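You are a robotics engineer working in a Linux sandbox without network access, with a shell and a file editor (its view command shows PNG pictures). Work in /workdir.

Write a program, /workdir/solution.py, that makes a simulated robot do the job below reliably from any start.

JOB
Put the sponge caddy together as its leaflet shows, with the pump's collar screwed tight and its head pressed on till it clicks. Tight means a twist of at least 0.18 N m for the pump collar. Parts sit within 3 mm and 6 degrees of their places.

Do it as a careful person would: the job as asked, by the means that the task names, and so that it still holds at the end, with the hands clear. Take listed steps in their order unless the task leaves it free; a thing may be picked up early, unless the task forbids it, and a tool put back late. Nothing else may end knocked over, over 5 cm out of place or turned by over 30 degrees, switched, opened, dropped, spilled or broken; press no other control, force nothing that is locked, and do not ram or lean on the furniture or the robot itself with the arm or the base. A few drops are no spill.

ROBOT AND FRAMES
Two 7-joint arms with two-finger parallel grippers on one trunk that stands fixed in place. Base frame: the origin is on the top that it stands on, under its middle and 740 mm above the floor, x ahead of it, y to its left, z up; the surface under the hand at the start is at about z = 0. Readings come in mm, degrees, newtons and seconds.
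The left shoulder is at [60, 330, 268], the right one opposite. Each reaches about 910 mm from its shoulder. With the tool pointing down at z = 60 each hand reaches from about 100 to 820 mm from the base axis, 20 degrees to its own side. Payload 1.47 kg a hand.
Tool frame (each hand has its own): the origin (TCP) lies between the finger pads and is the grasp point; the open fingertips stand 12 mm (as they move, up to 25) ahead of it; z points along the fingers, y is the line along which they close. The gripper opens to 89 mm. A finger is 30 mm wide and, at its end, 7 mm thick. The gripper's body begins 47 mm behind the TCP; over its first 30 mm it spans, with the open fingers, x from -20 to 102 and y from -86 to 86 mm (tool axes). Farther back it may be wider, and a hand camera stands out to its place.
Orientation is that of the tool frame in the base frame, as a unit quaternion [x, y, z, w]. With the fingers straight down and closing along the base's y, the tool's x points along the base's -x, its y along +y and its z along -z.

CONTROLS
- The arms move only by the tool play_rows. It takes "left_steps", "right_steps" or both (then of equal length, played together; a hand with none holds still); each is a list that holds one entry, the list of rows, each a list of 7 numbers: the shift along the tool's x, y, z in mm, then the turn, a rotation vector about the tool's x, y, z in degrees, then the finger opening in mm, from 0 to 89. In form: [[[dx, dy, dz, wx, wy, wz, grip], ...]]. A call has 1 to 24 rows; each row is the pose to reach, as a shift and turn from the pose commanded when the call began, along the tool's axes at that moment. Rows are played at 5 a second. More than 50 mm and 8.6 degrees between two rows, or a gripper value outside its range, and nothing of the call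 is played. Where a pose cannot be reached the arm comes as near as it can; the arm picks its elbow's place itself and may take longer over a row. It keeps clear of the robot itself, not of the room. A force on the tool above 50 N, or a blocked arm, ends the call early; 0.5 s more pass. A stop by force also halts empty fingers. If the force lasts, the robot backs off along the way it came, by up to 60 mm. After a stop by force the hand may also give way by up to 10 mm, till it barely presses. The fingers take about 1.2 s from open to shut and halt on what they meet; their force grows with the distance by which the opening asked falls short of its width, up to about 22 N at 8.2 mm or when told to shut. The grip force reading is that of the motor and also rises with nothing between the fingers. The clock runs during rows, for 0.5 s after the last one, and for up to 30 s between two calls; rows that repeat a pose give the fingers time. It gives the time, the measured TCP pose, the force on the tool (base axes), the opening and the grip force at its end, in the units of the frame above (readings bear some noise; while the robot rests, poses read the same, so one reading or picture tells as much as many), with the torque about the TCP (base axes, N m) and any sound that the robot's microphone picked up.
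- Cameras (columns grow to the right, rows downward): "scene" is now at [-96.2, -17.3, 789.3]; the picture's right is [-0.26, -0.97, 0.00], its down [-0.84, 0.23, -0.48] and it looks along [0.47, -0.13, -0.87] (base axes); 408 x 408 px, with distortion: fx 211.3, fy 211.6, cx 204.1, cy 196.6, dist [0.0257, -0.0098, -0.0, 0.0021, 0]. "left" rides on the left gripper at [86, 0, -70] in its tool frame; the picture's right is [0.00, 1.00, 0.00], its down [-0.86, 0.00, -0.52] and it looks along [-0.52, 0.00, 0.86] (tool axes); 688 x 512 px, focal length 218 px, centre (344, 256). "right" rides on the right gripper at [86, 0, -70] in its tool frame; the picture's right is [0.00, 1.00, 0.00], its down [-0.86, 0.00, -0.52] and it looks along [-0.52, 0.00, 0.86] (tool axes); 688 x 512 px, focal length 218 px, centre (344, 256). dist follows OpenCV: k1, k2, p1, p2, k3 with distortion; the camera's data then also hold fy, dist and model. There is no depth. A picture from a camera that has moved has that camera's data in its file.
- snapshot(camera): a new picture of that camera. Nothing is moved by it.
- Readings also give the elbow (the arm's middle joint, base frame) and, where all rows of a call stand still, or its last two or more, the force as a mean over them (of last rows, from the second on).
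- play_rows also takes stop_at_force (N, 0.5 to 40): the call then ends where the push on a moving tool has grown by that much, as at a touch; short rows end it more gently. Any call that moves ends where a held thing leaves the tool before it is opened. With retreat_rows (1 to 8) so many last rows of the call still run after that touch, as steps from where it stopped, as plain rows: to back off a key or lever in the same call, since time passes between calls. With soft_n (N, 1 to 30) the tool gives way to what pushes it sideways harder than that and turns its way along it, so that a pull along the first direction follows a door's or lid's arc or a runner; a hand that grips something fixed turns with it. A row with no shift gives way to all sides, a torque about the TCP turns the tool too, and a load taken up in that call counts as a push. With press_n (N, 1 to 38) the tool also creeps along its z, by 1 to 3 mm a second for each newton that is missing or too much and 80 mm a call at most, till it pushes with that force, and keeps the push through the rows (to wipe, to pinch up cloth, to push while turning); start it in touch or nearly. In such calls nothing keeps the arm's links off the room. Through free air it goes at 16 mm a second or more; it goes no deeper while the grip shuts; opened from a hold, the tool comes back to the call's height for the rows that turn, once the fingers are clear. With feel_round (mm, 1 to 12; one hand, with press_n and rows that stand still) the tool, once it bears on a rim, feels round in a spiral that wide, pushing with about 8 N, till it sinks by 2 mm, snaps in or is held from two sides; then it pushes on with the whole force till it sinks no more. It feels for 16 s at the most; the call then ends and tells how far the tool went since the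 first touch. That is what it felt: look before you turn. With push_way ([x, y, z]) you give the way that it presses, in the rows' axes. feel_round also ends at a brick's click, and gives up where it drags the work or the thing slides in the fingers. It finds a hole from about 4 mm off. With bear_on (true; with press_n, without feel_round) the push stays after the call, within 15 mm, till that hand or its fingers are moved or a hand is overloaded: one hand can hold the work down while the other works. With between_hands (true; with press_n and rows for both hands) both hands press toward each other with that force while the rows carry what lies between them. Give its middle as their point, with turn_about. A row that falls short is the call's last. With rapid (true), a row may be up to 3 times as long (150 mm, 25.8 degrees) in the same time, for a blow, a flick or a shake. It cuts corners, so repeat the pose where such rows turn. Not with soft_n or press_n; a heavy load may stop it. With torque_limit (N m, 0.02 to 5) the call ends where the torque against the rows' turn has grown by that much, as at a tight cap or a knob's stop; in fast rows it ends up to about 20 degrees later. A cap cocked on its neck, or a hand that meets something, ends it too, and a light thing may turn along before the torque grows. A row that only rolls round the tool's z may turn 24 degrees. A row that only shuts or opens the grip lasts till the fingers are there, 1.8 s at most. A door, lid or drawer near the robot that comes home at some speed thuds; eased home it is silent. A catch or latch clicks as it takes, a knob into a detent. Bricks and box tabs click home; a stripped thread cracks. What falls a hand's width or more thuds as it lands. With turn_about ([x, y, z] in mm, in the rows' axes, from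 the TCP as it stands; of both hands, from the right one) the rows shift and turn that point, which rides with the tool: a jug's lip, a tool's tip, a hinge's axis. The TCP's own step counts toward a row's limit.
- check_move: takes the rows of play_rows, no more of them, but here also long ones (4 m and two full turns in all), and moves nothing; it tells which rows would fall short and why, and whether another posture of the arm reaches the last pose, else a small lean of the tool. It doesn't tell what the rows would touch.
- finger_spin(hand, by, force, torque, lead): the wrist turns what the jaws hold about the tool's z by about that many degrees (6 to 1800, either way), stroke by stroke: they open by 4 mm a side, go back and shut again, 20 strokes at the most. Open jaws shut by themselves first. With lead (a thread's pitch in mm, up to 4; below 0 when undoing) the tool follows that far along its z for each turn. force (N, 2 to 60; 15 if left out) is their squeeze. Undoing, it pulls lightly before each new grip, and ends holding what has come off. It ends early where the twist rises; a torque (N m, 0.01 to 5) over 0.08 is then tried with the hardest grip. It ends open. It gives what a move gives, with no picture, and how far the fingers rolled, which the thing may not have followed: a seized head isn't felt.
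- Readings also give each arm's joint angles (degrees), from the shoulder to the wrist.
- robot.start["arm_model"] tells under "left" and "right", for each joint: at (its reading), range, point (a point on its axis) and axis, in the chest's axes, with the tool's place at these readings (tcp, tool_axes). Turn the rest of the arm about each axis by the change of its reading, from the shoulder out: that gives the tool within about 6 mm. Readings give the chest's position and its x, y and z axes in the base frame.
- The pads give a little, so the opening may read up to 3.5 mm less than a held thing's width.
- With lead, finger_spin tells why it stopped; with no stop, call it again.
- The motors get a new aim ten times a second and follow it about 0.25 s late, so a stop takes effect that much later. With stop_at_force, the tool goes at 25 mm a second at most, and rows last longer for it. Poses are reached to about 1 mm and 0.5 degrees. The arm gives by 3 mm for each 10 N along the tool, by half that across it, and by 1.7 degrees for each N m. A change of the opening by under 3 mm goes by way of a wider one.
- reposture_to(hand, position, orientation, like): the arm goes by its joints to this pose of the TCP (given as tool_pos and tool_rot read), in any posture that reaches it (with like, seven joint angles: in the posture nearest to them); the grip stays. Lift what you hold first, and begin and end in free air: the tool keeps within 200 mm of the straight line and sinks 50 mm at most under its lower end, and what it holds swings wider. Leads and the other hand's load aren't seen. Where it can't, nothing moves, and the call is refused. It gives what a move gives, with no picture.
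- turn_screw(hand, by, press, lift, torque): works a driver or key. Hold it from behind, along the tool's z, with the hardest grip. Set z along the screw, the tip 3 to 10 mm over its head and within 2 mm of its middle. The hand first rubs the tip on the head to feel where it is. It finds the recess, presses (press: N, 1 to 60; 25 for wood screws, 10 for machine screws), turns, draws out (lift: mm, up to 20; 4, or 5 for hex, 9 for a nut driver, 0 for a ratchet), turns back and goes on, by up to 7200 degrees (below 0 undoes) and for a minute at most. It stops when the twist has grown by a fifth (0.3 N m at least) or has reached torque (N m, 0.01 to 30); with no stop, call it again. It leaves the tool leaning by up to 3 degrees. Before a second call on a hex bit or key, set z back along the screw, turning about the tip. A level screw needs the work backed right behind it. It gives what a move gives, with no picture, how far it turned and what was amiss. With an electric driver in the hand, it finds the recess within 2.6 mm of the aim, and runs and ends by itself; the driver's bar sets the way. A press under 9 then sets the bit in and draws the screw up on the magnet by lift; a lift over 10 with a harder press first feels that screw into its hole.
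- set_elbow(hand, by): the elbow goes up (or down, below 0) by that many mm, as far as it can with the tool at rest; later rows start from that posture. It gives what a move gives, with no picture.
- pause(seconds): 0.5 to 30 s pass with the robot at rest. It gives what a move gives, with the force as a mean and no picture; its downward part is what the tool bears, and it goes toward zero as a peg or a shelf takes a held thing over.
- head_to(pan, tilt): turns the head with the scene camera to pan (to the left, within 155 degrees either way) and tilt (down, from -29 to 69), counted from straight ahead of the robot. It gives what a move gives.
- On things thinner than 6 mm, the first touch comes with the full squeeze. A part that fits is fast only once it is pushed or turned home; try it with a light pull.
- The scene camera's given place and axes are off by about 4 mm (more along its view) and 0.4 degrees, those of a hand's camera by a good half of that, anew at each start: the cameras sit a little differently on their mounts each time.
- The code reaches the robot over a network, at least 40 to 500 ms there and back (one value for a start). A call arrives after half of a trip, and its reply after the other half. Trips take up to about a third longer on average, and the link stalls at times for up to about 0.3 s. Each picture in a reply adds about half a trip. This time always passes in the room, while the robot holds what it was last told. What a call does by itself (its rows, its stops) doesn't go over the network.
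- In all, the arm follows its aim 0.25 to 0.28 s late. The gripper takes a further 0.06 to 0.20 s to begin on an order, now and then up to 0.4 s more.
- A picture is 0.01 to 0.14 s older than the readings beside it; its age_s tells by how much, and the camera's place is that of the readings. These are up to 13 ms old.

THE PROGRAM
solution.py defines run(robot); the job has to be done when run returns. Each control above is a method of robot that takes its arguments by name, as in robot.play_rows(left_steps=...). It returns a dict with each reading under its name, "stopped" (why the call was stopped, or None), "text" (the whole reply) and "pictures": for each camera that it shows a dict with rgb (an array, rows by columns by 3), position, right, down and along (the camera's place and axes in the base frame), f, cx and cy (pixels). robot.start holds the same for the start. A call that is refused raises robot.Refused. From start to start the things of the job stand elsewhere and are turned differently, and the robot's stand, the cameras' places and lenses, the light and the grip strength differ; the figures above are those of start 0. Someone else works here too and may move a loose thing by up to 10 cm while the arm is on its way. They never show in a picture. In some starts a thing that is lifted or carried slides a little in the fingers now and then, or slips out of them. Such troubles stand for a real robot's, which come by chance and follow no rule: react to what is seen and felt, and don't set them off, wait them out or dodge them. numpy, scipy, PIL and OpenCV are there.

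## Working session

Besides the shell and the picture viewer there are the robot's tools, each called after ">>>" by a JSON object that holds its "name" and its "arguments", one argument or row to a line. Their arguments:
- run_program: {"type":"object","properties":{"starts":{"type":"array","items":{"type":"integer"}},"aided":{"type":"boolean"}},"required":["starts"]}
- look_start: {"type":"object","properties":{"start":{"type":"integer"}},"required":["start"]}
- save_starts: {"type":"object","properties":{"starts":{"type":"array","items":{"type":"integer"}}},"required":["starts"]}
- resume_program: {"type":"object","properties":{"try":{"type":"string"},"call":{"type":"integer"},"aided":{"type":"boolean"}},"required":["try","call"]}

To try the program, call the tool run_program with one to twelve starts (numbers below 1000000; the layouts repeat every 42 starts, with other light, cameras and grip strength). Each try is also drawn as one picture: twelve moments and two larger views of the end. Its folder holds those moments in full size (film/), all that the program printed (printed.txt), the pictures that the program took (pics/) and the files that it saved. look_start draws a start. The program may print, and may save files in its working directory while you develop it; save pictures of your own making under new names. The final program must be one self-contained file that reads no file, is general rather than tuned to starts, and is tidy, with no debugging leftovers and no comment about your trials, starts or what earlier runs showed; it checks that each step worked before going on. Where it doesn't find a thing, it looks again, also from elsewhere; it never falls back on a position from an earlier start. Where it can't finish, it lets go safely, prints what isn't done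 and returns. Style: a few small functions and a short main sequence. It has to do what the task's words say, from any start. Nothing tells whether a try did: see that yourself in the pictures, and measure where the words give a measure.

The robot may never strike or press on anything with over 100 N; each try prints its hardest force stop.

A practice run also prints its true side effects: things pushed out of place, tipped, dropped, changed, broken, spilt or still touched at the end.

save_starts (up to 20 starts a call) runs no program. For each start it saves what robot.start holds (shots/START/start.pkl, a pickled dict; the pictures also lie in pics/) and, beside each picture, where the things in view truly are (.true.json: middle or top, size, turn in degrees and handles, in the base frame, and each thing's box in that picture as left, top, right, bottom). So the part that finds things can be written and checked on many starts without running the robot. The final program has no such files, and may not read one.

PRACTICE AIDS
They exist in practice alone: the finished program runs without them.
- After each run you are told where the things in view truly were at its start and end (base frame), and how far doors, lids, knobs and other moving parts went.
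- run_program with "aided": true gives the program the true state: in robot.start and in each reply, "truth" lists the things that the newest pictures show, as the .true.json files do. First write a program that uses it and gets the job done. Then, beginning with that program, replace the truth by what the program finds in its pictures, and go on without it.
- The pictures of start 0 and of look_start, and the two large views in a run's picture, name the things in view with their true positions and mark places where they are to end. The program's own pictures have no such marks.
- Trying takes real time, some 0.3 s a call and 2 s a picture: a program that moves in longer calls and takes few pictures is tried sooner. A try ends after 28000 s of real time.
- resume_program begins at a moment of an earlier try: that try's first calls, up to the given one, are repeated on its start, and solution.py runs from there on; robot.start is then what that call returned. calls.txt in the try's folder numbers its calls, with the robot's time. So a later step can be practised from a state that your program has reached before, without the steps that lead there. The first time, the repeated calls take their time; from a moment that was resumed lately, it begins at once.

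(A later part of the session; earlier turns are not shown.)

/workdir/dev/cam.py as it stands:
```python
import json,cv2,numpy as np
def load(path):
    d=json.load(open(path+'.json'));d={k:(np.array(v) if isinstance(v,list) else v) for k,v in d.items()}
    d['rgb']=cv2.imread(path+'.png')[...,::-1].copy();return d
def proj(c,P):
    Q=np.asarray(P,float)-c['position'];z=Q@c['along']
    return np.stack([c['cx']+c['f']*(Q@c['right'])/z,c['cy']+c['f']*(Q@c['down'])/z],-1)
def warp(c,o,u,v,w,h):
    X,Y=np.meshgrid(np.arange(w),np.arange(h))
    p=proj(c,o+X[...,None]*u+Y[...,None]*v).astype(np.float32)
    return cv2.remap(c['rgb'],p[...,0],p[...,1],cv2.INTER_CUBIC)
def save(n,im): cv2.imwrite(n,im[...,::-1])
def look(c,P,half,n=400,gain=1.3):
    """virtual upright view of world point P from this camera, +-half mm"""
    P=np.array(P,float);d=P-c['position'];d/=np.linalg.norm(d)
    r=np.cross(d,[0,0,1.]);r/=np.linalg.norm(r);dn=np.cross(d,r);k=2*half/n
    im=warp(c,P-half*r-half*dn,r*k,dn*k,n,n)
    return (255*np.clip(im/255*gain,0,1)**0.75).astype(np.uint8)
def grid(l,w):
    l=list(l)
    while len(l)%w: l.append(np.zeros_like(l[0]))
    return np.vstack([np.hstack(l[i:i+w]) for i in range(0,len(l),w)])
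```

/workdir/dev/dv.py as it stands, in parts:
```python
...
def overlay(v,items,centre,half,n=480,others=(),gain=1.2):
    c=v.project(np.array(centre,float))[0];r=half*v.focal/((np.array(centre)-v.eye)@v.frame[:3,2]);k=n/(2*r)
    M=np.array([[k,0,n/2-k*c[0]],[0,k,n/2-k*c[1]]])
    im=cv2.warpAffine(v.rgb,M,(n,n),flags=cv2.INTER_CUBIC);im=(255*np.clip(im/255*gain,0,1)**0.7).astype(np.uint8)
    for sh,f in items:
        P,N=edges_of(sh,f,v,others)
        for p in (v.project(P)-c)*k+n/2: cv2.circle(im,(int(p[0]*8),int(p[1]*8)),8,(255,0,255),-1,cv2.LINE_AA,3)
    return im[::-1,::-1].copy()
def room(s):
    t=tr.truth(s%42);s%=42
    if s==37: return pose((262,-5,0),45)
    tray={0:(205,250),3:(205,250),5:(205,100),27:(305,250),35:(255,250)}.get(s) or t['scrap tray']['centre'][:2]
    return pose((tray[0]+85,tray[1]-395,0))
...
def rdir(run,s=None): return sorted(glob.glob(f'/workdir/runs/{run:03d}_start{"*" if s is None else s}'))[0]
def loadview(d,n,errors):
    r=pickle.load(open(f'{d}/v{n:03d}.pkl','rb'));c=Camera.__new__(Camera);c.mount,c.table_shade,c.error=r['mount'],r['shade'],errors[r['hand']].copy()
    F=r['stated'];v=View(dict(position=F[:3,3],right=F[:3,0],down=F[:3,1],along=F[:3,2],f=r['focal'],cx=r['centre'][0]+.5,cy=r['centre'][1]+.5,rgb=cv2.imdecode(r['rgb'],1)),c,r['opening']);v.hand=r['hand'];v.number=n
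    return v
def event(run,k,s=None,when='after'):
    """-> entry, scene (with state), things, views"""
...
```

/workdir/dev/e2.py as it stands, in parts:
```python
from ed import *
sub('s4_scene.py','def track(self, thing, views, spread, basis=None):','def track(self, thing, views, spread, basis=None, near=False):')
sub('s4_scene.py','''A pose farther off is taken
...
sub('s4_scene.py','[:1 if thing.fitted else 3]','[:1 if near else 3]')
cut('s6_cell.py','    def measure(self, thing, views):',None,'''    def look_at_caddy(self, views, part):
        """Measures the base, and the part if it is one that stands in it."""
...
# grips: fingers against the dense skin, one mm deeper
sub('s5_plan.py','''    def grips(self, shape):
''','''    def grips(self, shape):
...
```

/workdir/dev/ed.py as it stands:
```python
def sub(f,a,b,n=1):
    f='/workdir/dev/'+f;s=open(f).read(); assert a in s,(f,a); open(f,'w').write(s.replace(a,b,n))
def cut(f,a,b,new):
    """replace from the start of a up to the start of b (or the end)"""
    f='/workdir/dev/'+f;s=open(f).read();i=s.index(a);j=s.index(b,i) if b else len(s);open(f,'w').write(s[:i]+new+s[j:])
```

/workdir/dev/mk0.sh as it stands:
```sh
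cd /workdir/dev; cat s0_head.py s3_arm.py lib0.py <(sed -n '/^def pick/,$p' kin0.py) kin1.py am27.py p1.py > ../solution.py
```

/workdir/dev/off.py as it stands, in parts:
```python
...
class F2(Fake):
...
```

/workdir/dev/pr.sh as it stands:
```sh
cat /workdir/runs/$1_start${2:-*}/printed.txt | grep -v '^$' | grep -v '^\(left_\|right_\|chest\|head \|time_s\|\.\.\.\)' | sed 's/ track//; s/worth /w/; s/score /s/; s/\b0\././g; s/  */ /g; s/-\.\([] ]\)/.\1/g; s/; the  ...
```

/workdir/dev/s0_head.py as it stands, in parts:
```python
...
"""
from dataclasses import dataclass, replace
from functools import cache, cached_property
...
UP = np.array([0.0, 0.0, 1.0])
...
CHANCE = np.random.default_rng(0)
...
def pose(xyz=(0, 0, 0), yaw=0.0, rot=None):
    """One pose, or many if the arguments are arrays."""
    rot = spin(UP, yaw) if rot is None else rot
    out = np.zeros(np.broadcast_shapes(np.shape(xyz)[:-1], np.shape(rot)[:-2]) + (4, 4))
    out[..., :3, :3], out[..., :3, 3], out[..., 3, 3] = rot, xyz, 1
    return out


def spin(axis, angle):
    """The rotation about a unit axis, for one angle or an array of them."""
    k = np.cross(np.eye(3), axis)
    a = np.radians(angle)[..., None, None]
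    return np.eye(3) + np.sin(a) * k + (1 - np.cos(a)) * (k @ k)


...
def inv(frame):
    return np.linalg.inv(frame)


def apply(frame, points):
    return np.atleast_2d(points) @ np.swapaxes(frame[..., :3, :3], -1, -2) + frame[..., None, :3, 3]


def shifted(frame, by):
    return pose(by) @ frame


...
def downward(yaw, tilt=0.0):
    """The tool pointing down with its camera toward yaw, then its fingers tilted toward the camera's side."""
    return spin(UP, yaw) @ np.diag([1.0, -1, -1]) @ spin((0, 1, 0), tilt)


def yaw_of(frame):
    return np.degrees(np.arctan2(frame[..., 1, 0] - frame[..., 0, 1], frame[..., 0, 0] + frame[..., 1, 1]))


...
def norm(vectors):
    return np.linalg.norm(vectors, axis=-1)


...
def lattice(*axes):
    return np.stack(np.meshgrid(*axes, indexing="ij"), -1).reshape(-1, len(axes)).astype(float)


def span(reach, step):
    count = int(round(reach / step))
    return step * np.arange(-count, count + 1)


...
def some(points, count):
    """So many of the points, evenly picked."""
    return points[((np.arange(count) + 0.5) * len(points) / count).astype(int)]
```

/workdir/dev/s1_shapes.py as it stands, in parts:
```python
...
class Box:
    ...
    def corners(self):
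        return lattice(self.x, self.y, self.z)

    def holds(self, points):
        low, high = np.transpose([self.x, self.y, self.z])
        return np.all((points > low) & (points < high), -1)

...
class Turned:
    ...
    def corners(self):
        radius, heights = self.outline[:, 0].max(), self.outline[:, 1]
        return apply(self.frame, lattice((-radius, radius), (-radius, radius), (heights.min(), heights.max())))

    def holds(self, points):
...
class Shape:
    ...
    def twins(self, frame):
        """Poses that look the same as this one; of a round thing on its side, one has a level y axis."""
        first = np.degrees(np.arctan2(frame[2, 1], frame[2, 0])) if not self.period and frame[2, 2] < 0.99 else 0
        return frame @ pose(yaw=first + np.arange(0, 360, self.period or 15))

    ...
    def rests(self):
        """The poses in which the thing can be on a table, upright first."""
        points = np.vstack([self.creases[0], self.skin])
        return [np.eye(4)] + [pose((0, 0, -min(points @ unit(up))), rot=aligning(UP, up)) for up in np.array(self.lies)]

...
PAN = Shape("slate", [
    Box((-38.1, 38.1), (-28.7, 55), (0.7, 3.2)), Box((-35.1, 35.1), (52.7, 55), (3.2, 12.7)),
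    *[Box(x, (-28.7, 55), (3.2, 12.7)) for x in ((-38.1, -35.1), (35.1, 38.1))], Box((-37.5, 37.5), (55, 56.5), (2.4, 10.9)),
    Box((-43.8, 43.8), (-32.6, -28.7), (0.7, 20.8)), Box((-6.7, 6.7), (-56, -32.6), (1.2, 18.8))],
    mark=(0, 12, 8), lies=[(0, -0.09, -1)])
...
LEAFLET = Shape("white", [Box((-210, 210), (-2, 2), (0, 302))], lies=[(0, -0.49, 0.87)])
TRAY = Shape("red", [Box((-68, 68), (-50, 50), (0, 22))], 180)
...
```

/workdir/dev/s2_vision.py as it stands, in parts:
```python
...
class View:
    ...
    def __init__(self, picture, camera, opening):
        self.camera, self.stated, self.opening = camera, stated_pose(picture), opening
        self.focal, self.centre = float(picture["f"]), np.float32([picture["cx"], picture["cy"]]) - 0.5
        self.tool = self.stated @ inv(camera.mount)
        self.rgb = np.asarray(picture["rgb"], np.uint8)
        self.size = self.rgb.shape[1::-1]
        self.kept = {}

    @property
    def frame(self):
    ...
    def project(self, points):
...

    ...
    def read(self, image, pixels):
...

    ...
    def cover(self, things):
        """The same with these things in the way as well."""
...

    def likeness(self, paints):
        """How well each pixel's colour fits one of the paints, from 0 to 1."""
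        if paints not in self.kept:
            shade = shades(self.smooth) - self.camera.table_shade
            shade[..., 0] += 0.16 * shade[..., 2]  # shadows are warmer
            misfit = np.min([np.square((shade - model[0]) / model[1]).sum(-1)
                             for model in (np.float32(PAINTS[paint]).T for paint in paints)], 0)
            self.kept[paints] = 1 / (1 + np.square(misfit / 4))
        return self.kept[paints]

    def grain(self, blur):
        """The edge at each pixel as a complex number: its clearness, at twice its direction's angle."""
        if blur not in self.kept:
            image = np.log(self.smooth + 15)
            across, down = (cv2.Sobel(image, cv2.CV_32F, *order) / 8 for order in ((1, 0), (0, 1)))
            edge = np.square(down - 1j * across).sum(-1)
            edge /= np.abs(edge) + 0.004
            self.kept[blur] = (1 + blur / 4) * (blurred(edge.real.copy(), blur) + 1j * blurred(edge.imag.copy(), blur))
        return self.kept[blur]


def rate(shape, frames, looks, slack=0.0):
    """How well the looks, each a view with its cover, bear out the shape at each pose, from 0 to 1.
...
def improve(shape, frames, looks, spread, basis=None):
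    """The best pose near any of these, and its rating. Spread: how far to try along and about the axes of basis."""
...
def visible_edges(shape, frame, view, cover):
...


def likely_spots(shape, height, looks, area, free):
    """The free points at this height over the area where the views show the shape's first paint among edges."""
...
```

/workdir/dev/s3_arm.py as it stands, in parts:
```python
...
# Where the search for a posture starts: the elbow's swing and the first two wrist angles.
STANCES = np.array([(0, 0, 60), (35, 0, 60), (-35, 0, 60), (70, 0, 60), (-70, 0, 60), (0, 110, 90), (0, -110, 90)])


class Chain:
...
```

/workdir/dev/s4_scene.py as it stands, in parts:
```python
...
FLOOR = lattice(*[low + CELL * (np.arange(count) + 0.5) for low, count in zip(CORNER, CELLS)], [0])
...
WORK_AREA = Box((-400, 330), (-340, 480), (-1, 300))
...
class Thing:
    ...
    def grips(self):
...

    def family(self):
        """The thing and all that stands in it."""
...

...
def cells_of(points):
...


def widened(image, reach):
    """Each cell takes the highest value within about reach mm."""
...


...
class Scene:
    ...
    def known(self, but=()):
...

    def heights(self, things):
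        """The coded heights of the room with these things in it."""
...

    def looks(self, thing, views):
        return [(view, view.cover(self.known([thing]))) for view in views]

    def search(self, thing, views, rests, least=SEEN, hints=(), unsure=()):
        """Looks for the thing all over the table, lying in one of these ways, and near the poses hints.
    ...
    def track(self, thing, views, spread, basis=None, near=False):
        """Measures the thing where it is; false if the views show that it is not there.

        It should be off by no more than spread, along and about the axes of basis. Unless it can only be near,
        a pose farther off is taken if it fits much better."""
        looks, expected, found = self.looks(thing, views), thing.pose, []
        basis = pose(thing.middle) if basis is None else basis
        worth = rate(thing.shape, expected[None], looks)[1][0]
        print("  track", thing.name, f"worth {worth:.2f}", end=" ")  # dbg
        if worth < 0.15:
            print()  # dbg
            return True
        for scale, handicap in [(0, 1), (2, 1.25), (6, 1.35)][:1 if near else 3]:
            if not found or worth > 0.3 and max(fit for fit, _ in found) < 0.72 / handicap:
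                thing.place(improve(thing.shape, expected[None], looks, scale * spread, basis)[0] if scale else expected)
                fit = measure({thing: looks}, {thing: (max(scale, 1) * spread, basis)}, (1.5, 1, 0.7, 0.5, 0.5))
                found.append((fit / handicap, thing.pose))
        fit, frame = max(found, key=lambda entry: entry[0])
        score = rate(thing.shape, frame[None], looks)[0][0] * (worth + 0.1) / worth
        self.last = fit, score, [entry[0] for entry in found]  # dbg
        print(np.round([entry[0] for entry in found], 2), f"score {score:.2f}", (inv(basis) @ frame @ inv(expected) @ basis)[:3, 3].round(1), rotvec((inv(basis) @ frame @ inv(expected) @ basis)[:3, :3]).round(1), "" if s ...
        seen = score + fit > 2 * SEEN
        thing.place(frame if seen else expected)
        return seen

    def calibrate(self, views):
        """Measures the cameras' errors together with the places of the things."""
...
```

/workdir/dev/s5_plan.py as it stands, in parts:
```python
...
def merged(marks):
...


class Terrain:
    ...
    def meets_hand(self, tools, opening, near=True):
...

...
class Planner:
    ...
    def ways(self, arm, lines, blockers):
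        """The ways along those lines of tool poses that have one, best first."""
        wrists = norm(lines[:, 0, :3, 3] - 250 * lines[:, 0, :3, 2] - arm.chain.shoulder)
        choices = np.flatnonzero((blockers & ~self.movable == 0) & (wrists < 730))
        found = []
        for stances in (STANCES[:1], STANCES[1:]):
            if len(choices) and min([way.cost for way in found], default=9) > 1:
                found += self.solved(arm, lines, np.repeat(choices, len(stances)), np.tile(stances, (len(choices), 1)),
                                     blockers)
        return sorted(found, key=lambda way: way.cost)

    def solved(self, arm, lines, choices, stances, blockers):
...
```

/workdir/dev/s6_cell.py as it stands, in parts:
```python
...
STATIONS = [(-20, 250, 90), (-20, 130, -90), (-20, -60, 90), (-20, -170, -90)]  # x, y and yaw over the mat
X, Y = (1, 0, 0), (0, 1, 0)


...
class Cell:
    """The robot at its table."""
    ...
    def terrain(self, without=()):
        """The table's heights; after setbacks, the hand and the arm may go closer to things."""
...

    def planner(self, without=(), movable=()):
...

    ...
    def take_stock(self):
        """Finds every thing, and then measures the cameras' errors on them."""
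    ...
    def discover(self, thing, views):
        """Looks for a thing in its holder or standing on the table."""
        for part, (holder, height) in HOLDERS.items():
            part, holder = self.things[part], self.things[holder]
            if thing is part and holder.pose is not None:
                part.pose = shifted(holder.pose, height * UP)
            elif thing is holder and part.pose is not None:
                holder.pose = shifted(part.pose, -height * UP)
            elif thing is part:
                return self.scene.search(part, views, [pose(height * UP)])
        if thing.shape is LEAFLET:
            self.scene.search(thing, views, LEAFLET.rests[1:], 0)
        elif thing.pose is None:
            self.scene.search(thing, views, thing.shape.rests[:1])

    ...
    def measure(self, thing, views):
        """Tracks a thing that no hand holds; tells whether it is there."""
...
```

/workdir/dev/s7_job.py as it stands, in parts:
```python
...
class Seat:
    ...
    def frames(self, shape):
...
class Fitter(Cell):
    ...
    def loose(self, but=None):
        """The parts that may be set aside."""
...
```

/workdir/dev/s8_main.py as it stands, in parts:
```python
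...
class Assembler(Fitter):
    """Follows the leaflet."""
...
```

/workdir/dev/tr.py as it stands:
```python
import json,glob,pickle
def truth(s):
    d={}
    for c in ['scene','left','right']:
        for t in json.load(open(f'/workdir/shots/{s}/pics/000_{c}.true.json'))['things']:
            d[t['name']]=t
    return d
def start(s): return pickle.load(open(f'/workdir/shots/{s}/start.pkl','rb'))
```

```bash
cd /workdir; for s in 101 106 107; do ls runs/031_start$s | grep -v '^[ev][0-9]' | tr '\n' ' '; ls runs/031_start$s | wc -l; tail -n 2 runs/031_start$s/calls.txt; done; bash dev/pr.sh 031 104 170 | head -13; cd dev; python3 off.py 20; python3 - <<'EOF'
from dv import *
st=pickle.load(open('/workdir/runs/031_start104/step1.pkl','rb'))['after']
print(st['mat'][:2,3],yaw_of(st['mat']),room(20)[:2,3])
for n,(p,f) in st['poses'].items(): print(n,None if p is None else (p[:3,3].round(),yaw_of(p).round()))
EOF
```

```text
pics printed.txt solution.py trace.txt 37
pics printed.txt solution.py trace.txt 37
pics printed.txt solution.py trace.txt 37
[0]search flask .64 [[.0, -.0, 1.0], [313.2, -83.3, .3]]
[1]search pot .62 [[-.0, -.0, 1.0], [268.4, 13.4, .0]]
[2]search rail block .7 [[-.0, .0, 1.0], [525.7, -185.6, -.2]]
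[3]search pump stand .57 [[-.0, -.0, 1.0], [485.7, 31.2, -.0]]
[4]search base .55 [[-.0, .0, 1.0], [303.5, -249.9, .1]]
[5]search divider .56 [[.0, -.0, 1.0], [504.1, -360.9, 5.0]]
[6]search tray .62 [[.0, -.0, 1.0], [305.8, 203.8, .0]]
[7]search leaflet .31 [[-.5, -.0, .9], [603.6, -314.1, 1.0]]
[8]search brush .49 [[-.0, -.0, 1.0], [144.2, -74.5, .0]]
[9]search pan .59 [[.0, -.0, 1.0], [229.9, -437.4, -.0]]
[10]search grid .53 [[.0, .0, 1.0], [400.1, -424.4, .0]]
[11]search collar .64 [[.0, .0, 1.0], [399.8, 26.8, -.1]]
[12]search head .46 [[.0, .0, 1.0], [409.1, -106.7, -.0]]
20 ok  29s 376 maxcost 8.1 SITES3 :hand can get hold of the pan pan:hand can get hold of the pan pan>flask pan>head
[ 392.  -194.5] 0.0 [ 390. -195.]
flask (array([313., -86.,   0.]), np.float64(-24.0))
pot (array([270.,  12.,   0.]), np.float64(-0.0))
rail block (array([ 524., -185.,   -0.]), np.float64(-90.0))
rail (array([ 524., -186.,    4.]), np.float64(-90.0))
pump stand (array([482.,  30.,  -0.]), np.float64(1.0))
pump (array([485.,  32.,  10.]), np.float64(1.0))
base (array([ 303., -250.,    0.]), np.float64(161.0))
divider (array([ 502., -360.,    5.]), np.float64(121.0))
divider block (array([ 502., -358.,   -0.]), np.float64(122.0))
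tray (array([306., 204.,   0.]), np.float64(0.0))
leaflet (array([ 604., -314.,    1.]), np.float64(-89.0))
brush (array([147., -73.,   0.]), np.float64(-173.0))
pan (array([ 232., -437.,   -0.]), np.float64(48.0))
grid (array([ 400., -420.,   -0.]), np.float64(89.0))
collar (array([399.,  27.,  -0.]), np.float64(-36.0))
head (array([ 408., -108.,   -0.]), np.float64(-124.0))tail: cannot open 'runs/031_start101/calls.txt' for reading: No such file or directory
tail: cannot open 'runs/031_start106/calls.txt' for reading: No such file or directory
tail: cannot open 'runs/031_start107/calls.txt' for reading: No such file or directory
```

View /workdir/runs/031_start104/film.png

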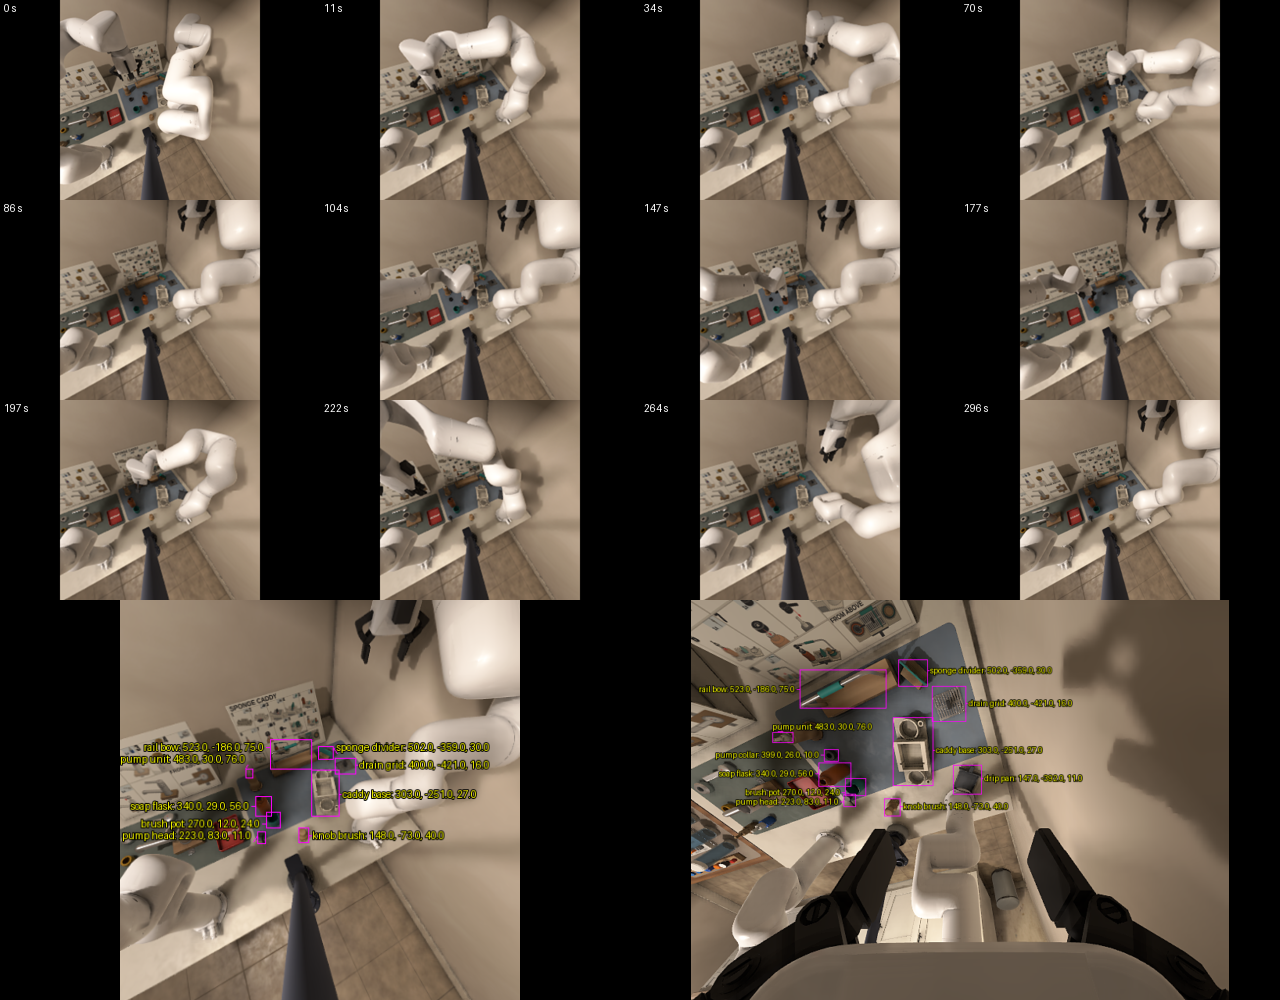

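```bash
cd /workdir; for s in 101 106 107; do tail -n 2 runs/031_start$s/printed.txt | cut -c1-200; tail -n 1 runs/031_start$s/trace.txt | cut -c1-100; ls -l --time-style=full-iso runs/031_start$s | sort -k7 | sed -n '2p;$p' | cut -c30-; done;  ls -l --time-style=full-iso runs/031_start103/{v001.pkl,step1.pkl,step12.pkl} | cut -c30-; cat /sys/fs/cgroup/memory.max /sys/fs/cgroup/memory.peak /sys/fs/cgroup/memory.events 2>/dev/null; dmesg 2>/dev/null | grep -i "kill" | tail -4 | cut -c1-220
```

```text
[11]search collar 0.64 [[0.0, 0.0, 1.0], [454.4, 59.0, 0.2]]
[12]search head 0.56 [[-0.0, 0.0, 1.0], [285.9, -306.5, -0.0]]
53 l play  5 [0.1, 80.0, -0.0, 0.0, 0.0, -0.0, 89.0] -> [354.3, -144.3, 189.2] F [-0.3, -0.6, 0.1] T
85 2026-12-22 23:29:40.196959916 +0000 solution.py
99 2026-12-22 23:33:37.876405223 +0000 v020.pkl
[11]search collar 0.53 [[0.0, 0.0, 1.0], [314.2, -233.1, -0.1]]
[12]search head 0.43 [[0.0, 0.0, 1.0], [238.2, -171.8, -0.1]]
53 l play  5 [0.1, 80.0, -0.1, -0.0, -0.0, 0.1, 89.0] -> [373.5, -133.0, 190.2] F [0.2, -0.8, 0.8] T
85 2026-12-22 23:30:32.077808299 +0000 solution.py
12 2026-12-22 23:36:53.390884155 +0000 v020.pkl
calibrated 0.54 [[-1.2, -0.36, -2.95, 0.13, -0.07, 0.18], [-0.55, -2.61, 0.59, -0.02, -0.11, 0.0]]
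calibrated 0.57 [[-1.11, -0.28, -3.0, 0.15, -0.09, 0.18], [-0.54, -2.6, 0.62, -0.02, -0.11, 0.0]]
53 l play  5 [-0.0, 80.0, -0.1, -0.0, -0.0, 0.0, 89.0] -> [384.2, -125.0, 190.7] F [0.7, 0.1, -0.5] 
85 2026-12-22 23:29:35.675593143 +0000 solution.py
10 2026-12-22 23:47:07.718856566 +0000 printed.txt
12 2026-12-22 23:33:10.611851521 +0000 runs/031_start103/step1.pkl
12 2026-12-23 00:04:28.405246955 +0000 runs/031_start103/step12.pkl
72 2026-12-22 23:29:56.876545860 +0000 runs/031_start103/v001.pkl
```

```bash
cd /workdir/dev; python3 - <<'EOF'
from dv import *
out=[]
for s in range(42):
    M=room(s)
    c=[(t['centre'],t['yaw']) for cam in('scene','left','right') for t in json.load(open(f'/workdir/shots/{s}/pics/000_{cam}.true.json'))['things'] if t['name']=='leaflet' and apply(inv(M),t['centre'])[0,1]<300]
    if c: out.append((s,*apply(inv(M),c[0][0])[0,:2],c[0][1]-yaw_of(M)))
out=np.array(out);print(len(out),out.min(0),out.max(0))
L=pose((292,0,0),-90)@pose((0,-92,0))@LEAFLET.rests[1];P=apply(L,LEAFLET.solids[0].corners());print(P)
EOF
cat > t25.py <<'EOF'
"""stock taking on recorded views: time + memory"""
import os,resource
os.environ['OMP_NUM_THREADS']=os.environ['OPENBLAS_NUM_THREADS']='1'
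from dv import *
run_,s=int(sys.argv[1]),int(sys.argv[2])
rss=lambda: resource.getrusage(0).ru_maxrss//1024
d=rdir(run_,s);e,sc,th,_=event(run_,0,s,'before')
views=[loadview(d,n,e['before']['errors']) for n in range(1,21)]
cm={a.name:a.camera for a in sc.arms}
for h in cm:
    v=next(v for v in views if v.hand==h);cm[h].mount,cm[h].table_shade=v.camera.mount,v.camera.table_shade
for v in views: v.camera=cm[v.hand]
c=Cell.__new__(Cell);c.things,c.scene=th,sc
t=time.time();print(rss())
with open(os.devnull,'w') as f, __import__('contextlib').redirect_stdout(f):
    for x in th.values():
        if x.pose is None: c.discover(x,views[:8])
print(rss(),time.time()-t);sc.calibrate(views);print(rss(),time.time()-t)
EOF
python3 t25.py 31 104
```

```text
36 [  0. 286. -69. -91.] [ 41. 299.  62. -88.]
[[ 198.26  210.      1.96]
 [ 346.46  210.    265.1 ]
 [ 201.74  210.      0.  ]
 [ 349.95  210.    263.13]
 [ 198.26 -210.      1.96]
 [ 346.46 -210.    265.1 ]
 [ 201.74 -210.      0.  ]
 [ 349.95 -210.    263.13]]
422
579 32.076212644577026
calibrated 0.48 [[0.13, -1.08, 1.6, -0.05, -0.06, -0.03], [-1.65, 1.56, 5.08, -0.01, 0.27, 0.05]]
calibrated 0.5 [[0.06, -1.11, 1.67, -0.05, -0.05, -0.03], [-1.7, 1.58, 5.06, -0.01, 0.28, 0.06]]
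calibrated 0.5 [[0.01, -1.07, 1.69, -0.05, -0.04, -0.02], [-1.72, 1.59, 5.04, -0.0, 0.28, 0.06]]
955 59.310415267944336
```

```bash
cd /workdir/dev; python3 - <<'EOF'
from ed import *
sub('s4_scene.py','''        return [(view, view.cover(self.known([thing]))) for view in views]
''','''        return ((view, view.cover(self.known([thing]))) for view in views)
''')
sub('s4_scene.py','looks, expected, found = self.looks(thing, views), thing.pose, []','looks, expected, found = list(self.looks(thing, views)), thing.pose, []')
EOF
python3 t25.py 31 104 | grep -v calib; cat > t26.py <<'EOF'
from dv import *
for run_,s in [(29,100),(29,101),(29,102),(29,103),(31,104),(31,105),(31,106),(31,107),(26,9),(26,21)]:
    try: e,sc,th,vs=event(run_,7,s,'before')
    except Exception as x: print(run_,s,x);continue
    assert e['thing']=='leaflet',e['thing']
    looks=[(v,v.cover(sc.known())) for v in vs]
    G=lattice(292+span(15,1.5),span(110,2),[0]);F=sc.mat@pose(G,-90)@pose((0,-92,0))@LEAFLET.rests[1]
    r,w=rate(LEAFLET,F,looks,2);b=r.argmax()
    c=[t['centre'] for cam in('scene','left','right') for t in json.load(open(f'/workdir/shots/{s%42}/pics/000_{cam}.true.json'))['things'] if t['name']=='leaflet' and apply(inv(sc.mat),t['centre'])[0,1]<300]
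    R=r.reshape(21,-1).max(0)
    print(s,G[b,:2],round(r[b],2),'true',apply(inv(sc.mat),c[0])[0,:2] if c else None,'old',apply(inv(sc.mat)@e['after']['poses']['leaflet'][0],LEAFLET.middle)[0,:2],R[::10])
EOF
python3 t26.py
```

```text
422
579 33.9458487033844
581 67.54703426361084
100 [289.  -4.] 0.38 true [293.   -3.5] old [269.43  -2.86] [0.21 0.27 0.25 0.25 0.26 0.37 0.27 0.22 0.19 0.2  0.2  0.16]
101 [284.5  -4. ] 0.41 true [284.5  -3. ] old [265.69  -3.53] [0.21 0.25 0.22 0.23 0.27 0.37 0.25 0.22 0.19 0.23 0.26 0.21]
102 [304.   2.] 0.42 true [299.01   0.84] old [282.68   1.77] [0.23 0.32 0.24 0.22 0.26 0.34 0.29 0.25 0.19 0.21 0.26 0.19]
103 [298.   6.] 0.44 true [290.5   7.5] old [273.86   4.61] [0.2  0.23 0.25 0.23 0.25 0.29 0.38 0.26 0.21 0.25 0.27 0.21]
104 [299.5  -6. ] 0.49 true [297.   -5.5] old [ 137.44 -120.94] [0.26 0.32 0.26 0.26 0.32 0.43 0.32 0.29 0.25 0.31 0.25 0.25]
105 [287.5  12. ] 0.5 true [290.5  12.5] old [270.18  14.43] [0.27 0.27 0.31 0.32 0.29 0.32 0.46 0.31 0.3  0.29 0.31 0.31]
106 [281.5   4. ] 0.42 true [281.55   8.52] old [262.63   4.91] [0.24 0.26 0.24 0.24 0.29 0.29 0.36 0.27 0.23 0.25 0.28 0.24]
107 [292.  10.] 0.42 true [288.5  13. ] old [274.83   9.28] [0.24 0.24 0.29 0.26 0.24 0.27 0.42 0.29 0.26 0.24 0.26 0.27]
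9 [293.5 -24. ] 0.43 true [291.92 -15.54] old [275.1  -19.31] [0.31 0.28 0.27 0.29 0.36 0.32 0.28 0.24 0.26 0.29 0.23 0.25]
21 [290.5  16. ] 0.56 true [290.42  14.51] old [273.58  16.13] [0.28 0.27 0.33 0.3  0.27 0.33 0.38 0.32 0.32 0.29 0.34 0.33]
```

```bash
cd /workdir/dev; python3 - <<'EOF'
from ed import *
sub('s6_cell.py','''            self.scene.search(thing, views, LEAFLET.rests[1:], 0)
''','''            frames = self.scene.mat @ pose(MAT_EDGE, -90) @ LEAFLET.rests[1]
            thing.pose = frames[rate(LEAFLET, frames, list(self.scene.looks(thing, views)), 2)[0].argmax()]
''')
sub('s6_cell.py','X, Y = (1, 0, 0), (0, 1, 0)\n','MAT_EDGE = lattice(200 + span(15, 1.5), span(110, 2), [0])  # just behind the mat, where the leaflet can stand\nX, Y = (1, 0, 0), (0, 1, 0)\n')
EOF
cat > t27.py <<'EOF'
from off import *
f=F2(20);f.s=20;f.held={}
c=Assembler(f);c.take_stock();t=c.things['pan'];t.pose=pose((147,-392,0),49)@pose(-PAN.middle*(1,1,0));c.setbacks=int(sys.argv[1])
pl=c.planner(t.family(),c.loose(t));R=np.random.default_rng(1)
for g in t.grips[:40]:
    for arm in c.arms:
        fr=t.shape.twins(t.pose);tools=(fr@g.tool)[:,None]
        lines=np.concatenate([tools,tools@pose([(0,0,-35),(0,0,-70)]),shifted(tools,[40*UP])],1)
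        hand=merged(pl.terrain.meets_hand(lines,g.opening))
        if hand[0]&~pl.movable: continue
        S=np.column_stack([R.uniform(-150,150,300),R.uniform(-170,170,300),R.uniform(-80,120,300)])
        w=sorted(pl.solved(arm,lines,np.zeros(300,int),S,hand),key=lambda w:w.cost)
        print(f'{g.cost:.1f} w{g.width}',tools[0,0,:3,2].round(2),tools[0,0,:2,0].round(1),arm.name,len(w),w and (round(w[0].cost,1),w[0].postures[0].round())) if w else 0
EOF
python3 t27.py 0; echo; python3 t27.py 3
```

```text
0.0 w14 [ 0.  0. -1.] [ 0.8 -0.7] right 8 (np.float64(4.1), array([  25.,   -8.,  -55.,  163.,  163.,  -22., -153.]))
0.6 w14 [ 0.  0. -1.] [ 0.8 -0.7] right 1 (np.float64(4.0), array([  19.,   -8.,  -49.,  163.,  164.,  -24., -154.]))
1.2 w14 [ 0.  0. -1.] [ 0.8 -0.7] right 9 (np.float64(3.9), array([  21.,  -10.,  -50.,  163.,  162.,  -25., -151.]))
2.0 w3 [ 0.  0. -1.] [ 0.8 -0.7] right 24 (np.float64(3.5), array([  28.,  -14.,  -36.,  169.,  160.,  -23., -127.]))

0.0 w14 [ 0.  0. -1.] [ 0.8 -0.7] right 10 (np.float64(3.9), array([  38.,  -12.,  -63.,  164.,  152.,  -24., -137.]))
0.6 w14 [ 0.  0. -1.] [ 0.8 -0.7] right 2 (np.float64(4.0), array([  34.,  -13.,  -59.,  164.,  153.,  -25., -139.]))
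1.2 w14 [ 0.  0. -1.] [ 0.8 -0.7] right 11 (np.float64(4.1), array([  20.,  -10.,  -50.,  163.,  162.,  -24., -151.]))
1.7 w14 [-0.2   0.17 -0.97] [-0.7  0.6] right 61 (np.float64(2.2), array([ -21.,  -27.,  -23.,  177.,  -14.,   45., -168.]))
2.0 w3 [ 0.  0. -1.] [ 0.8 -0.7] right 8 (np.float64(3.7), array([ -11.,  -14.,  -32.,  170.,  161.,  -23., -163.]))
2.0 w3 [ 0.  0. -1.] [ 0.8 -0.7] right 32 (np.float64(3.7), array([  26.,  -13.,  -35.,  169.,  161.,  -23., -129.]))
```

```bash
cd /workdir/dev; cat > t28.py <<'EOF'
from off import *
f=F2(20);f.s=20;f.held={}
c=Assembler(f);pl=c.planner();R=np.random.default_rng(1)
arm=c.right
def cover(S,r):
    G=lattice(span(45,45),np.arange(0,360,30))
    tools=pose(arm.chain.shoulder*(1,1,0)+spin(UP,G[:,0]+15)@(r,0,0)+25*UP,rot=downward(G[:,1]))[:,None]
    lines=np.concatenate([tools,tools@pose([(0,0,-35),(0,0,-70)])],1)
    hand=merged(pl.terrain.meets_hand(lines,26));ch=np.flatnonzero(hand==0)
    if not len(ch): return 0,0
    w=pl.solved(arm,lines,np.repeat(ch,len(S)),np.tile(S,(len(ch),1)),hand)
    return len({x.choice for x in w}),len(ch)
A=np.array
sets={'old':STANCES,'55':np.vstack([STANCES,A([(55,-160,-25),(-55,160,-25)])]),'45':np.vstack([STANCES,A([(45,-160,-25),(-45,160,-25)])]),'70':np.vstack([STANCES,A([(70,-150,-25),(-70,150,-25)])]),
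'both':np.vstack([STANCES,A([(40,-160,-25),(-40,160,-25),(75,-150,-25),(-75,150,-25)])]),
'rand':np.column_stack([R.uniform(-150,150,150),R.uniform(-170,170,150),R.uniform(-80,120,150)])}
for k,S in sets.items(): print(k,[cover(S,r) for r in (110,130,150,170,190,210)])
EOF
python3 t28.py
```

```text
old [(0, 0), (0, 0), (0, 0), (0, 0), (0, 0), (0, 0)]
55 [(0, 0), (0, 0), (0, 0), (0, 0), (0, 0), (0, 0)]
45 [(0, 0), (0, 0), (0, 0), (0, 0), (0, 0), (0, 0)]
70 [(0, 0), (0, 0), (0, 0), (0, 0), (0, 0), (0, 0)]
both [(0, 0), (0, 0), (0, 0), (0, 0), (0, 0), (0, 0)]
rand [(0, 0), (0, 0), (0, 0), (0, 0), (0, 0), (0, 0)]
```

```bash
cd /workdir/dev; sed -i 's/+25\*UP/+35*UP/' t28.py; python3 t28.py
```

```text
old [(0, 0), (0, 11), (0, 28), (0, 28), (0, 31), (0, 33)]
55 [(0, 0), (11, 11), (26, 28), (27, 28), (0, 31), (0, 33)]
45 [(0, 0), (11, 11), (26, 28), (0, 28), (0, 31), (0, 33)]
70 [(0, 0), (0, 11), (9, 28), (18, 28), (0, 31), (0, 33)]
both [(0, 0), (11, 11), (28, 28), (9, 28), (0, 31), (23, 33)]
rand [(0, 0), (11, 11), (28, 28), (27, 28), (21, 31), (24, 33)]
```

```bash
cd /workdir/dev; cat > t28.py <<'EOF'
from off import *
f=F2(20);f.s=20;f.held={}
c=Assembler(f);pl=c.planner();arm=c.right
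G=lattice(np.arange(130,235,10),span(45,45),np.arange(0,360,60))
tools=pose(arm.chain.shoulder*(1,1,0)+spin(UP,G[:,1]+15)[:,:,0]*G[:,:1]+35*UP,rot=downward(G[:,2]))[:,None]
lines=np.concatenate([tools,tools@pose([(0,0,-35),(0,0,-70)])],1)
hand=merged(pl.terrain.meets_hand(lines,26));ch=np.flatnonzero(hand==0)
def cov(S): return {x.choice:x for x in sorted(pl.solved(arm,lines,np.repeat(ch,len(S)),np.tile(S,(len(ch),1)),hand),key=lambda w:-w.cost)}
got=cov(STANCES)
def rep(): print([f'{int(r)}:{sum(G[k,0]==r for k in got)}/{sum(G[k,0]==r for k in ch)}' for r in np.unique(G[:,0])])
rep()
C={tuple(s):cov(np.array([s,s*(-1,-1,1)])) for s in lattice((40,50,60,70,85,100,120),(-160,-110,-60,0),(-25,30))}
for _ in range(4):
    k=max(C,key=lambda k:len(set(C[k])-set(got)));new=[C[k][i] for i in C[k] if i not in got];got.update(C[k])
    print(np.array(k),[(G[w.choice,0].item(),w.postures[0].round().tolist(),round(float(w.cost),1)) for w in sorted(new,key=lambda w:w.choice)[::max(1,len(new)//3)]]);rep()
EOF
python3 t28.py
```

```text
['130:0/5', '140:0/10', '150:0/14', '160:0/14', '170:0/14', '180:0/16', '190:0/15', '200:0/16', '210:0/16', '220:0/16', '230:16/16']
[  60. -160.  -25.] [(130.0, [-114.0, -36.0, 60.0, 175.0, -126.0, -39.0, 73.0], 3.8), (150.0, [-107.0, -21.0, 60.0, 167.0, -140.0, -30.0, 155.0], 3.7), (160.0, [132.0, -14.0, -60.0, 163.0, 153.0, -26.0, -142.0], 3.7)]
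['130:5/5', '140:9/10', '150:14/14', '160:10/14', '170:13/14', '180:0/16', '190:0/15', '200:0/16', '210:0/16', '220:0/16', '230:16/16']
[ 100. -160.  -25.] [(200.0, [121.0, -7.0, -100.0, 154.0, 165.0, -26.0, -146.0], 5.1), (210.0, [124.0, -11.0, -100.0, 153.0, 156.0, -27.0, -135.0], 4.6), (220.0, [126.0, -15.0, -100.0, 152.0, 148.0, -29.0, -126.0], 4.4)]
['130:5/5', '140:9/10', '150:14/14', '160:10/14', '170:13/14', '180:0/16', '190:0/15', '200:12/16', '210:12/16', '220:12/16', '230:16/16']
[  85. -160.  -25.] [(190.0, [107.0, -8.0, -85.0, 156.0, 162.0, -26.0, -142.0], 4.6), (190.0, [107.0, -8.0, -85.0, 156.0, 162.0, -26.0, -21.0], 4.4), (190.0, [152.0, -8.0, -85.0, 156.0, 162.0, -26.0, -157.0], 4.6), (190.0, [152.0, -8.0, -85.0, 156.0, 162.0, -26.0, 24.0], 4.4)]
['130:5/5', '140:9/10', '150:14/14', '160:10/14', '170:13/14', '180:0/16', '190:11/15', '200:12/16', '210:12/16', '220:12/16', '230:16/16']
[  70. -160.  -25.] [(180.0, [90.0, -6.0, -70.0, 158.0, 167.0, -25.0, -148.0], 4.8), (180.0, [90.0, -6.0, -70.0, 158.0, 167.0, -25.0, -28.0], 4.6), (180.0, [-15.0, -6.0, 70.0, 158.0, -167.0, -25.0, 163.0], 4.8), (180.0, [135.0, -6.0, -70.0, 158.0, 167.0, -25.0, -43.0], 4.6)]
['130:5/5', '140:9/10', '150:14/14', '160:10/14', '170:13/14', '180:10/16', '190:11/15', '200:12/16', '210:12/16', '220:12/16', '230:16/16']
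```

```bash
cd /workdir/dev; python3 - <<'EOF'
from ed import *
sub('s3_arm.py','''(0, 110, 90), (0, -110, 90)])
''','''(0, 110, 90), (0, -110, 90)])
FOLDED = np.array([(side * swing, -side * 160, -25) for swing in (55, 70, 85, 100) for side in (1, -1)])  # near the shoulder
''')
sub('s5_plan.py','''        for stances in (STANCES[:1], STANCES[1:]):
            if len(choices) and min([way.cost for way in found], default=9) > 1:
''','''        for stances, good, reach in ((STANCES[:1], 0, 2000), (STANCES[1:], 1, 2000), (FOLDED, 3.5, 235)):
            choices = choices[norm((lines[choices, 0, :3, 3] - arm.chain.shoulder)[:, :2]) < reach]
            if len(choices) and min([way.cost for way in found], default=9) > good:
''')
EOF
python3 off.py -v 20 | grep -v '^site' | cut -c1-170 | head -12;  python3 off.py 6 17 13 40
```

```text
set aside pan
plan pan table right grip 2.0 cost 7.1 (0, [-112, -9, 85, 158, -159, -25, -5], 0) (0, [74, 4, 0, 151, 0, 24, 134], 0)
===== pan
plan pan  right grip 0.0 cost 6.4 (0, [78, 16, 0, 134, 0, 29, 138], 0) (0, [29, -7, 0, 163, 0, 24, 138], 262152)
set aside flask
plan flask table right grip 0.0 cost 0.4 (0, [44, -7, 0, 152, 0, 35, -1], 0) (0, [56, 16, 0, 123, 0, 41, -4], 0)
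plan pan  right grip 0.0 cost 3.9 (0, [78, 16, 0, 134, 0, 29, 138], 0) (0, [29, -7, 0, 163, 0, 24, 138], 262144)
set aside head
plan head table right grip 0.0 cost 0.8 (0, [33, 12, 0, 141, 0, 27, -23], 0) (0, [56, -1, 0, 159, 0, 22, 56], 0)
plan pan  right grip 0.0 cost 1.4 (0, [78, 16, 0, 134, 0, 29, 138], 0) (0, [29, -7, 0, 163, 0, 24, 138], 0)
===== grid
plan grid  right grip 0.0 cost 1.0 (0, [-15, 2, 0, 153, 0, 24, -14], 0) (0, [18, -22, 0, 171, 0, 31, -53], 0)
6 ok  22s 340 maxcost 2.4 SITES2 pan>pan
17 ok  29s 374 maxcost 3.6 SITES2 pan>pan pan>flask pan>pan
13 ok  25s 376 maxcost 5.1 SITES2 pan>pan pan>flask
40 ok  74s 465 maxcost 4.3 SITES12 MOVED >head >collar : be set there with this grip pan>pan pan>flask
```

```bash
cd /workdir/dev; cat > t29.py <<'EOF'
import os
os.environ['OMP_NUM_THREADS']=os.environ['OPENBLAS_NUM_THREADS']='1'
from dv import *
def tumbles(shape, looks, area, free, tops):
    spots = np.vstack([likely_spots(shape, height, looks, area, free) for height in (20, 50)])
    best=[]
    for _ in range(int(sys.argv[1])):
        turns = Rotation.random(10000, random_state=CHANCE).as_matrix()
        frames = pose(CHANCE.choice(spots, len(turns)), rot=turns) @ pose(-shape.mark)
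        points = apply(frames, some(shape.hull, 80))
        frames = shifted(frames, (tops[cells_of(points)] - points[..., 2]).max(1)[:, None] * UP)
        best.append(frames)
    frames=np.vstack(best)
    frames = frames[np.argsort(-rate(shape, frames, looks, 4)[0])[:40]]
    return frames
run_,s,k=map(int,sys.argv[2:5])
e,sc,th,vs=event(run_,k,s,'before');t=th[e['thing']];print(len(vs),'views')
others=sc.known(t.family());looks=[(v,v.cover(others)) for v in vs]
points=FLOOR[WORK_AREA.holds(sc.on_mat)];area=[np.arange(a,b,5) for a,b in zip(points.min(0)[:2],points.max(0)[:2])]
H=sc.heights(others);near=(widened(H,t.shape.size.max()/2).ravel()>0)&WORK_AREA.holds(sc.on_mat)
t0=time.time();F=tumbles(t.shape,looks,area,lambda p:near[cells_of(p)],H.ravel()//32/2);print(time.time()-t0)
ims=[]
for i in range(4):
    f,sco=improve(t.shape,F[i::4],looks,np.array([5,5,5,10,10,10.]));f,sco=improve(t.shape,f[None],looks,np.array([3,3,3,5,5,5.]))
    t.pose=f;fit=measure({t:looks},{t:(np.full(6,3.),pose(t.middle))},(3,2,1.5,1,.7,.5));print(t.middle,t.pose[:3,2],round(sco,2),round(fit,2),time.time()-t0)
    ims.append(overlay(vs[-1],[(t.shape,t.pose)],t.middle,90,320,[(o.shape,o.pose) for o in others]))
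cv2.imwrite('a.png',np.hstack(ims)[...,::-1])
EOF
python3 t29.py 10 29 100 27;python3 t29.py 10 29 100 32
```

```text
2 views
3.354846239089966
[ 671.89 -500.92   42.72] [-0.7  -0.68  0.22] 0.52 0.35 3.5031659603118896
[ 663.56 -458.82   32.1 ] [ 0.65  0.71 -0.26] 0.53 0.34 3.6358187198638916
[ 647.   -487.95   47.05] [-0.45 -0.71  0.54] 0.53 0.23 3.7637484073638916
[ 656.48 -484.68   45.96] [-0.63 -0.73  0.27] 0.54 0.39 3.893244981765747
2 views
4.275630712509155
[218.96 157.7   27.92] [-0.77  0.01  0.64] 0.57 0.41 4.4517529010772705
[ 556.31 -305.08   56.03] [-0.8  -0.26 -0.54] 0.47 0.35 4.632662773132324
[ 570.93 -295.9    44.45] [ 0.96 -0.04  0.29] 0.53 0.48 4.790642261505127
[ 553.4  -246.41   26.25] [-0.9  -0.05 -0.44] 0.5 0.32 4.954482793807983
```

View /workdir/dev/a.png

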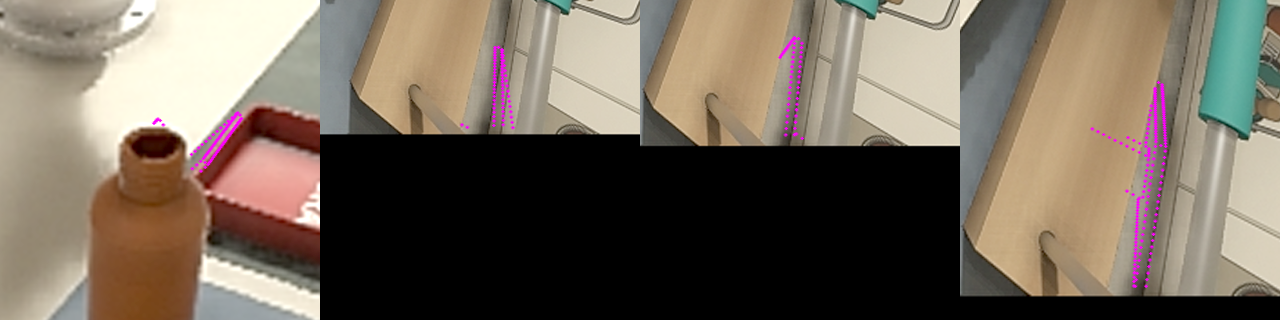

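```bash
cd /workdir/dev; python3 - <<'EOF'
from ed import *
sub('s2_vision.py','''        self.kept = {}

''','''        self.kept, self.new_colours, self.new_edges = {}, 1, 1

''')
sub('s2_vision.py','''    def likeness(self, paints):''','''    def beside(self, things):
        """The view without the colours and edges that these things account for."""
        rest, cover = copy(self), self.cover(things)
        rest.kept, rest.new_colours, rest.new_edges = {}, *np.ones((2, *cover.shape), np.float32)
        for thing in things:
            there = self.cover([thing]) <= np.minimum(cover, self.own_cover - 1)
            rest.new_colours[there] = 1 - self.likeness(thing.shape.paints)[there]
            rest.new_edges[there & (thing.shape in (LEAFLET, TRAY))] = 0
            for point in self.project(apply(thing.pose, visible_edges(thing.shape, thing.pose, self, cover)[0])):
                cv2.circle(rest.new_edges, point.round().astype(int), 3, 0, -1)
        return rest

    def likeness(self, paints):''')
sub('s2_vision.py','self.kept[paints] = 1 / (1','self.kept[paints] = self.new_colours / (1')
sub('s2_vision.py','edge /= np.abs(edge) + 0.004','edge *= self.new_edges / (np.abs(edge) + 0.004)')
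sub('s0_head.py','from dataclasses','from copy import copy\nfrom dataclasses')
s=open('t29.py').read().replace("looks=[(v,v.cover(others)) for v in vs]","t0=time.time();looks=[(v.beside(others),v.cover(others)) for v in vs];print(time.time()-t0)")
s=s.replace("cv2.imwrite('a.png',np.hstack(ims)[...,::-1])","v=looks[1][0];cv2.imwrite('a.png',np.vstack([np.hstack(ims)[...,::-1],cv2.resize(np.hstack([v.rgb[...,::-1],np.uint8(255*np.dstack([np.abs(v.grain(0))]*2+[v.likeness(t.shape.paints)]))]),(1280,476))]))")
open('t29.py','w').write(s)
EOF
python3 t29.py 10 29 100 29;python3 t29.py 10 29 100 32;python3 t29.py 10 29 100 27
```

```text
10 views
4.515509843826294
8.173880338668823
[210.7   60.5   40.72] [-0.95  0.    0.3 ] 0.38 0.27 8.747173547744751
[210.14  -1.33  39.01] [-0.95  0.    0.3 ] 0.41 0.35 9.236683368682861
[215.1   15.59  54.77] [-0.95  0.    0.3 ] 0.4 0.37 9.655288934707642
[234.25  14.26  21.81] [ 0.95  0.   -0.3 ] 0.4 0.33 10.098577499389648
2 views
1.129525899887085
3.5741608142852783
[267.86  86.6   18.6 ] [ 0.   -0.61 -0.79] 0.54 0.5 3.7407360076904297
[224.53 -52.71  40.7 ] [-0.82  0.    0.57] 0.52 0.34 3.898561954498291
[330.26  82.4   20.56] [ 0.   -0.64 -0.77] 0.53 0.38 4.054355621337891
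[266.71 102.75  39.11] [-0.06  0.61  0.79] 0.51 0.38 4.20673942565918
2 views
1.0930213928222656
2.6433568000793457
[ 670.38 -463.21   36.51] [ 0.65  0.71 -0.27] 0.52 0.4 2.7618026733398438
[ 686.22 -519.34   28.59] [-0.63 -0.73  0.26] 0.54 0.38 2.87493896484375
[ 676.28 -471.33   29.2 ] [ 0.65  0.71 -0.27] 0.52 0.37 2.9778058528900146
[ 674.68 -502.37   47.02] [-0.67 -0.69  0.28] 0.53 0.31 3.073681116104126
```

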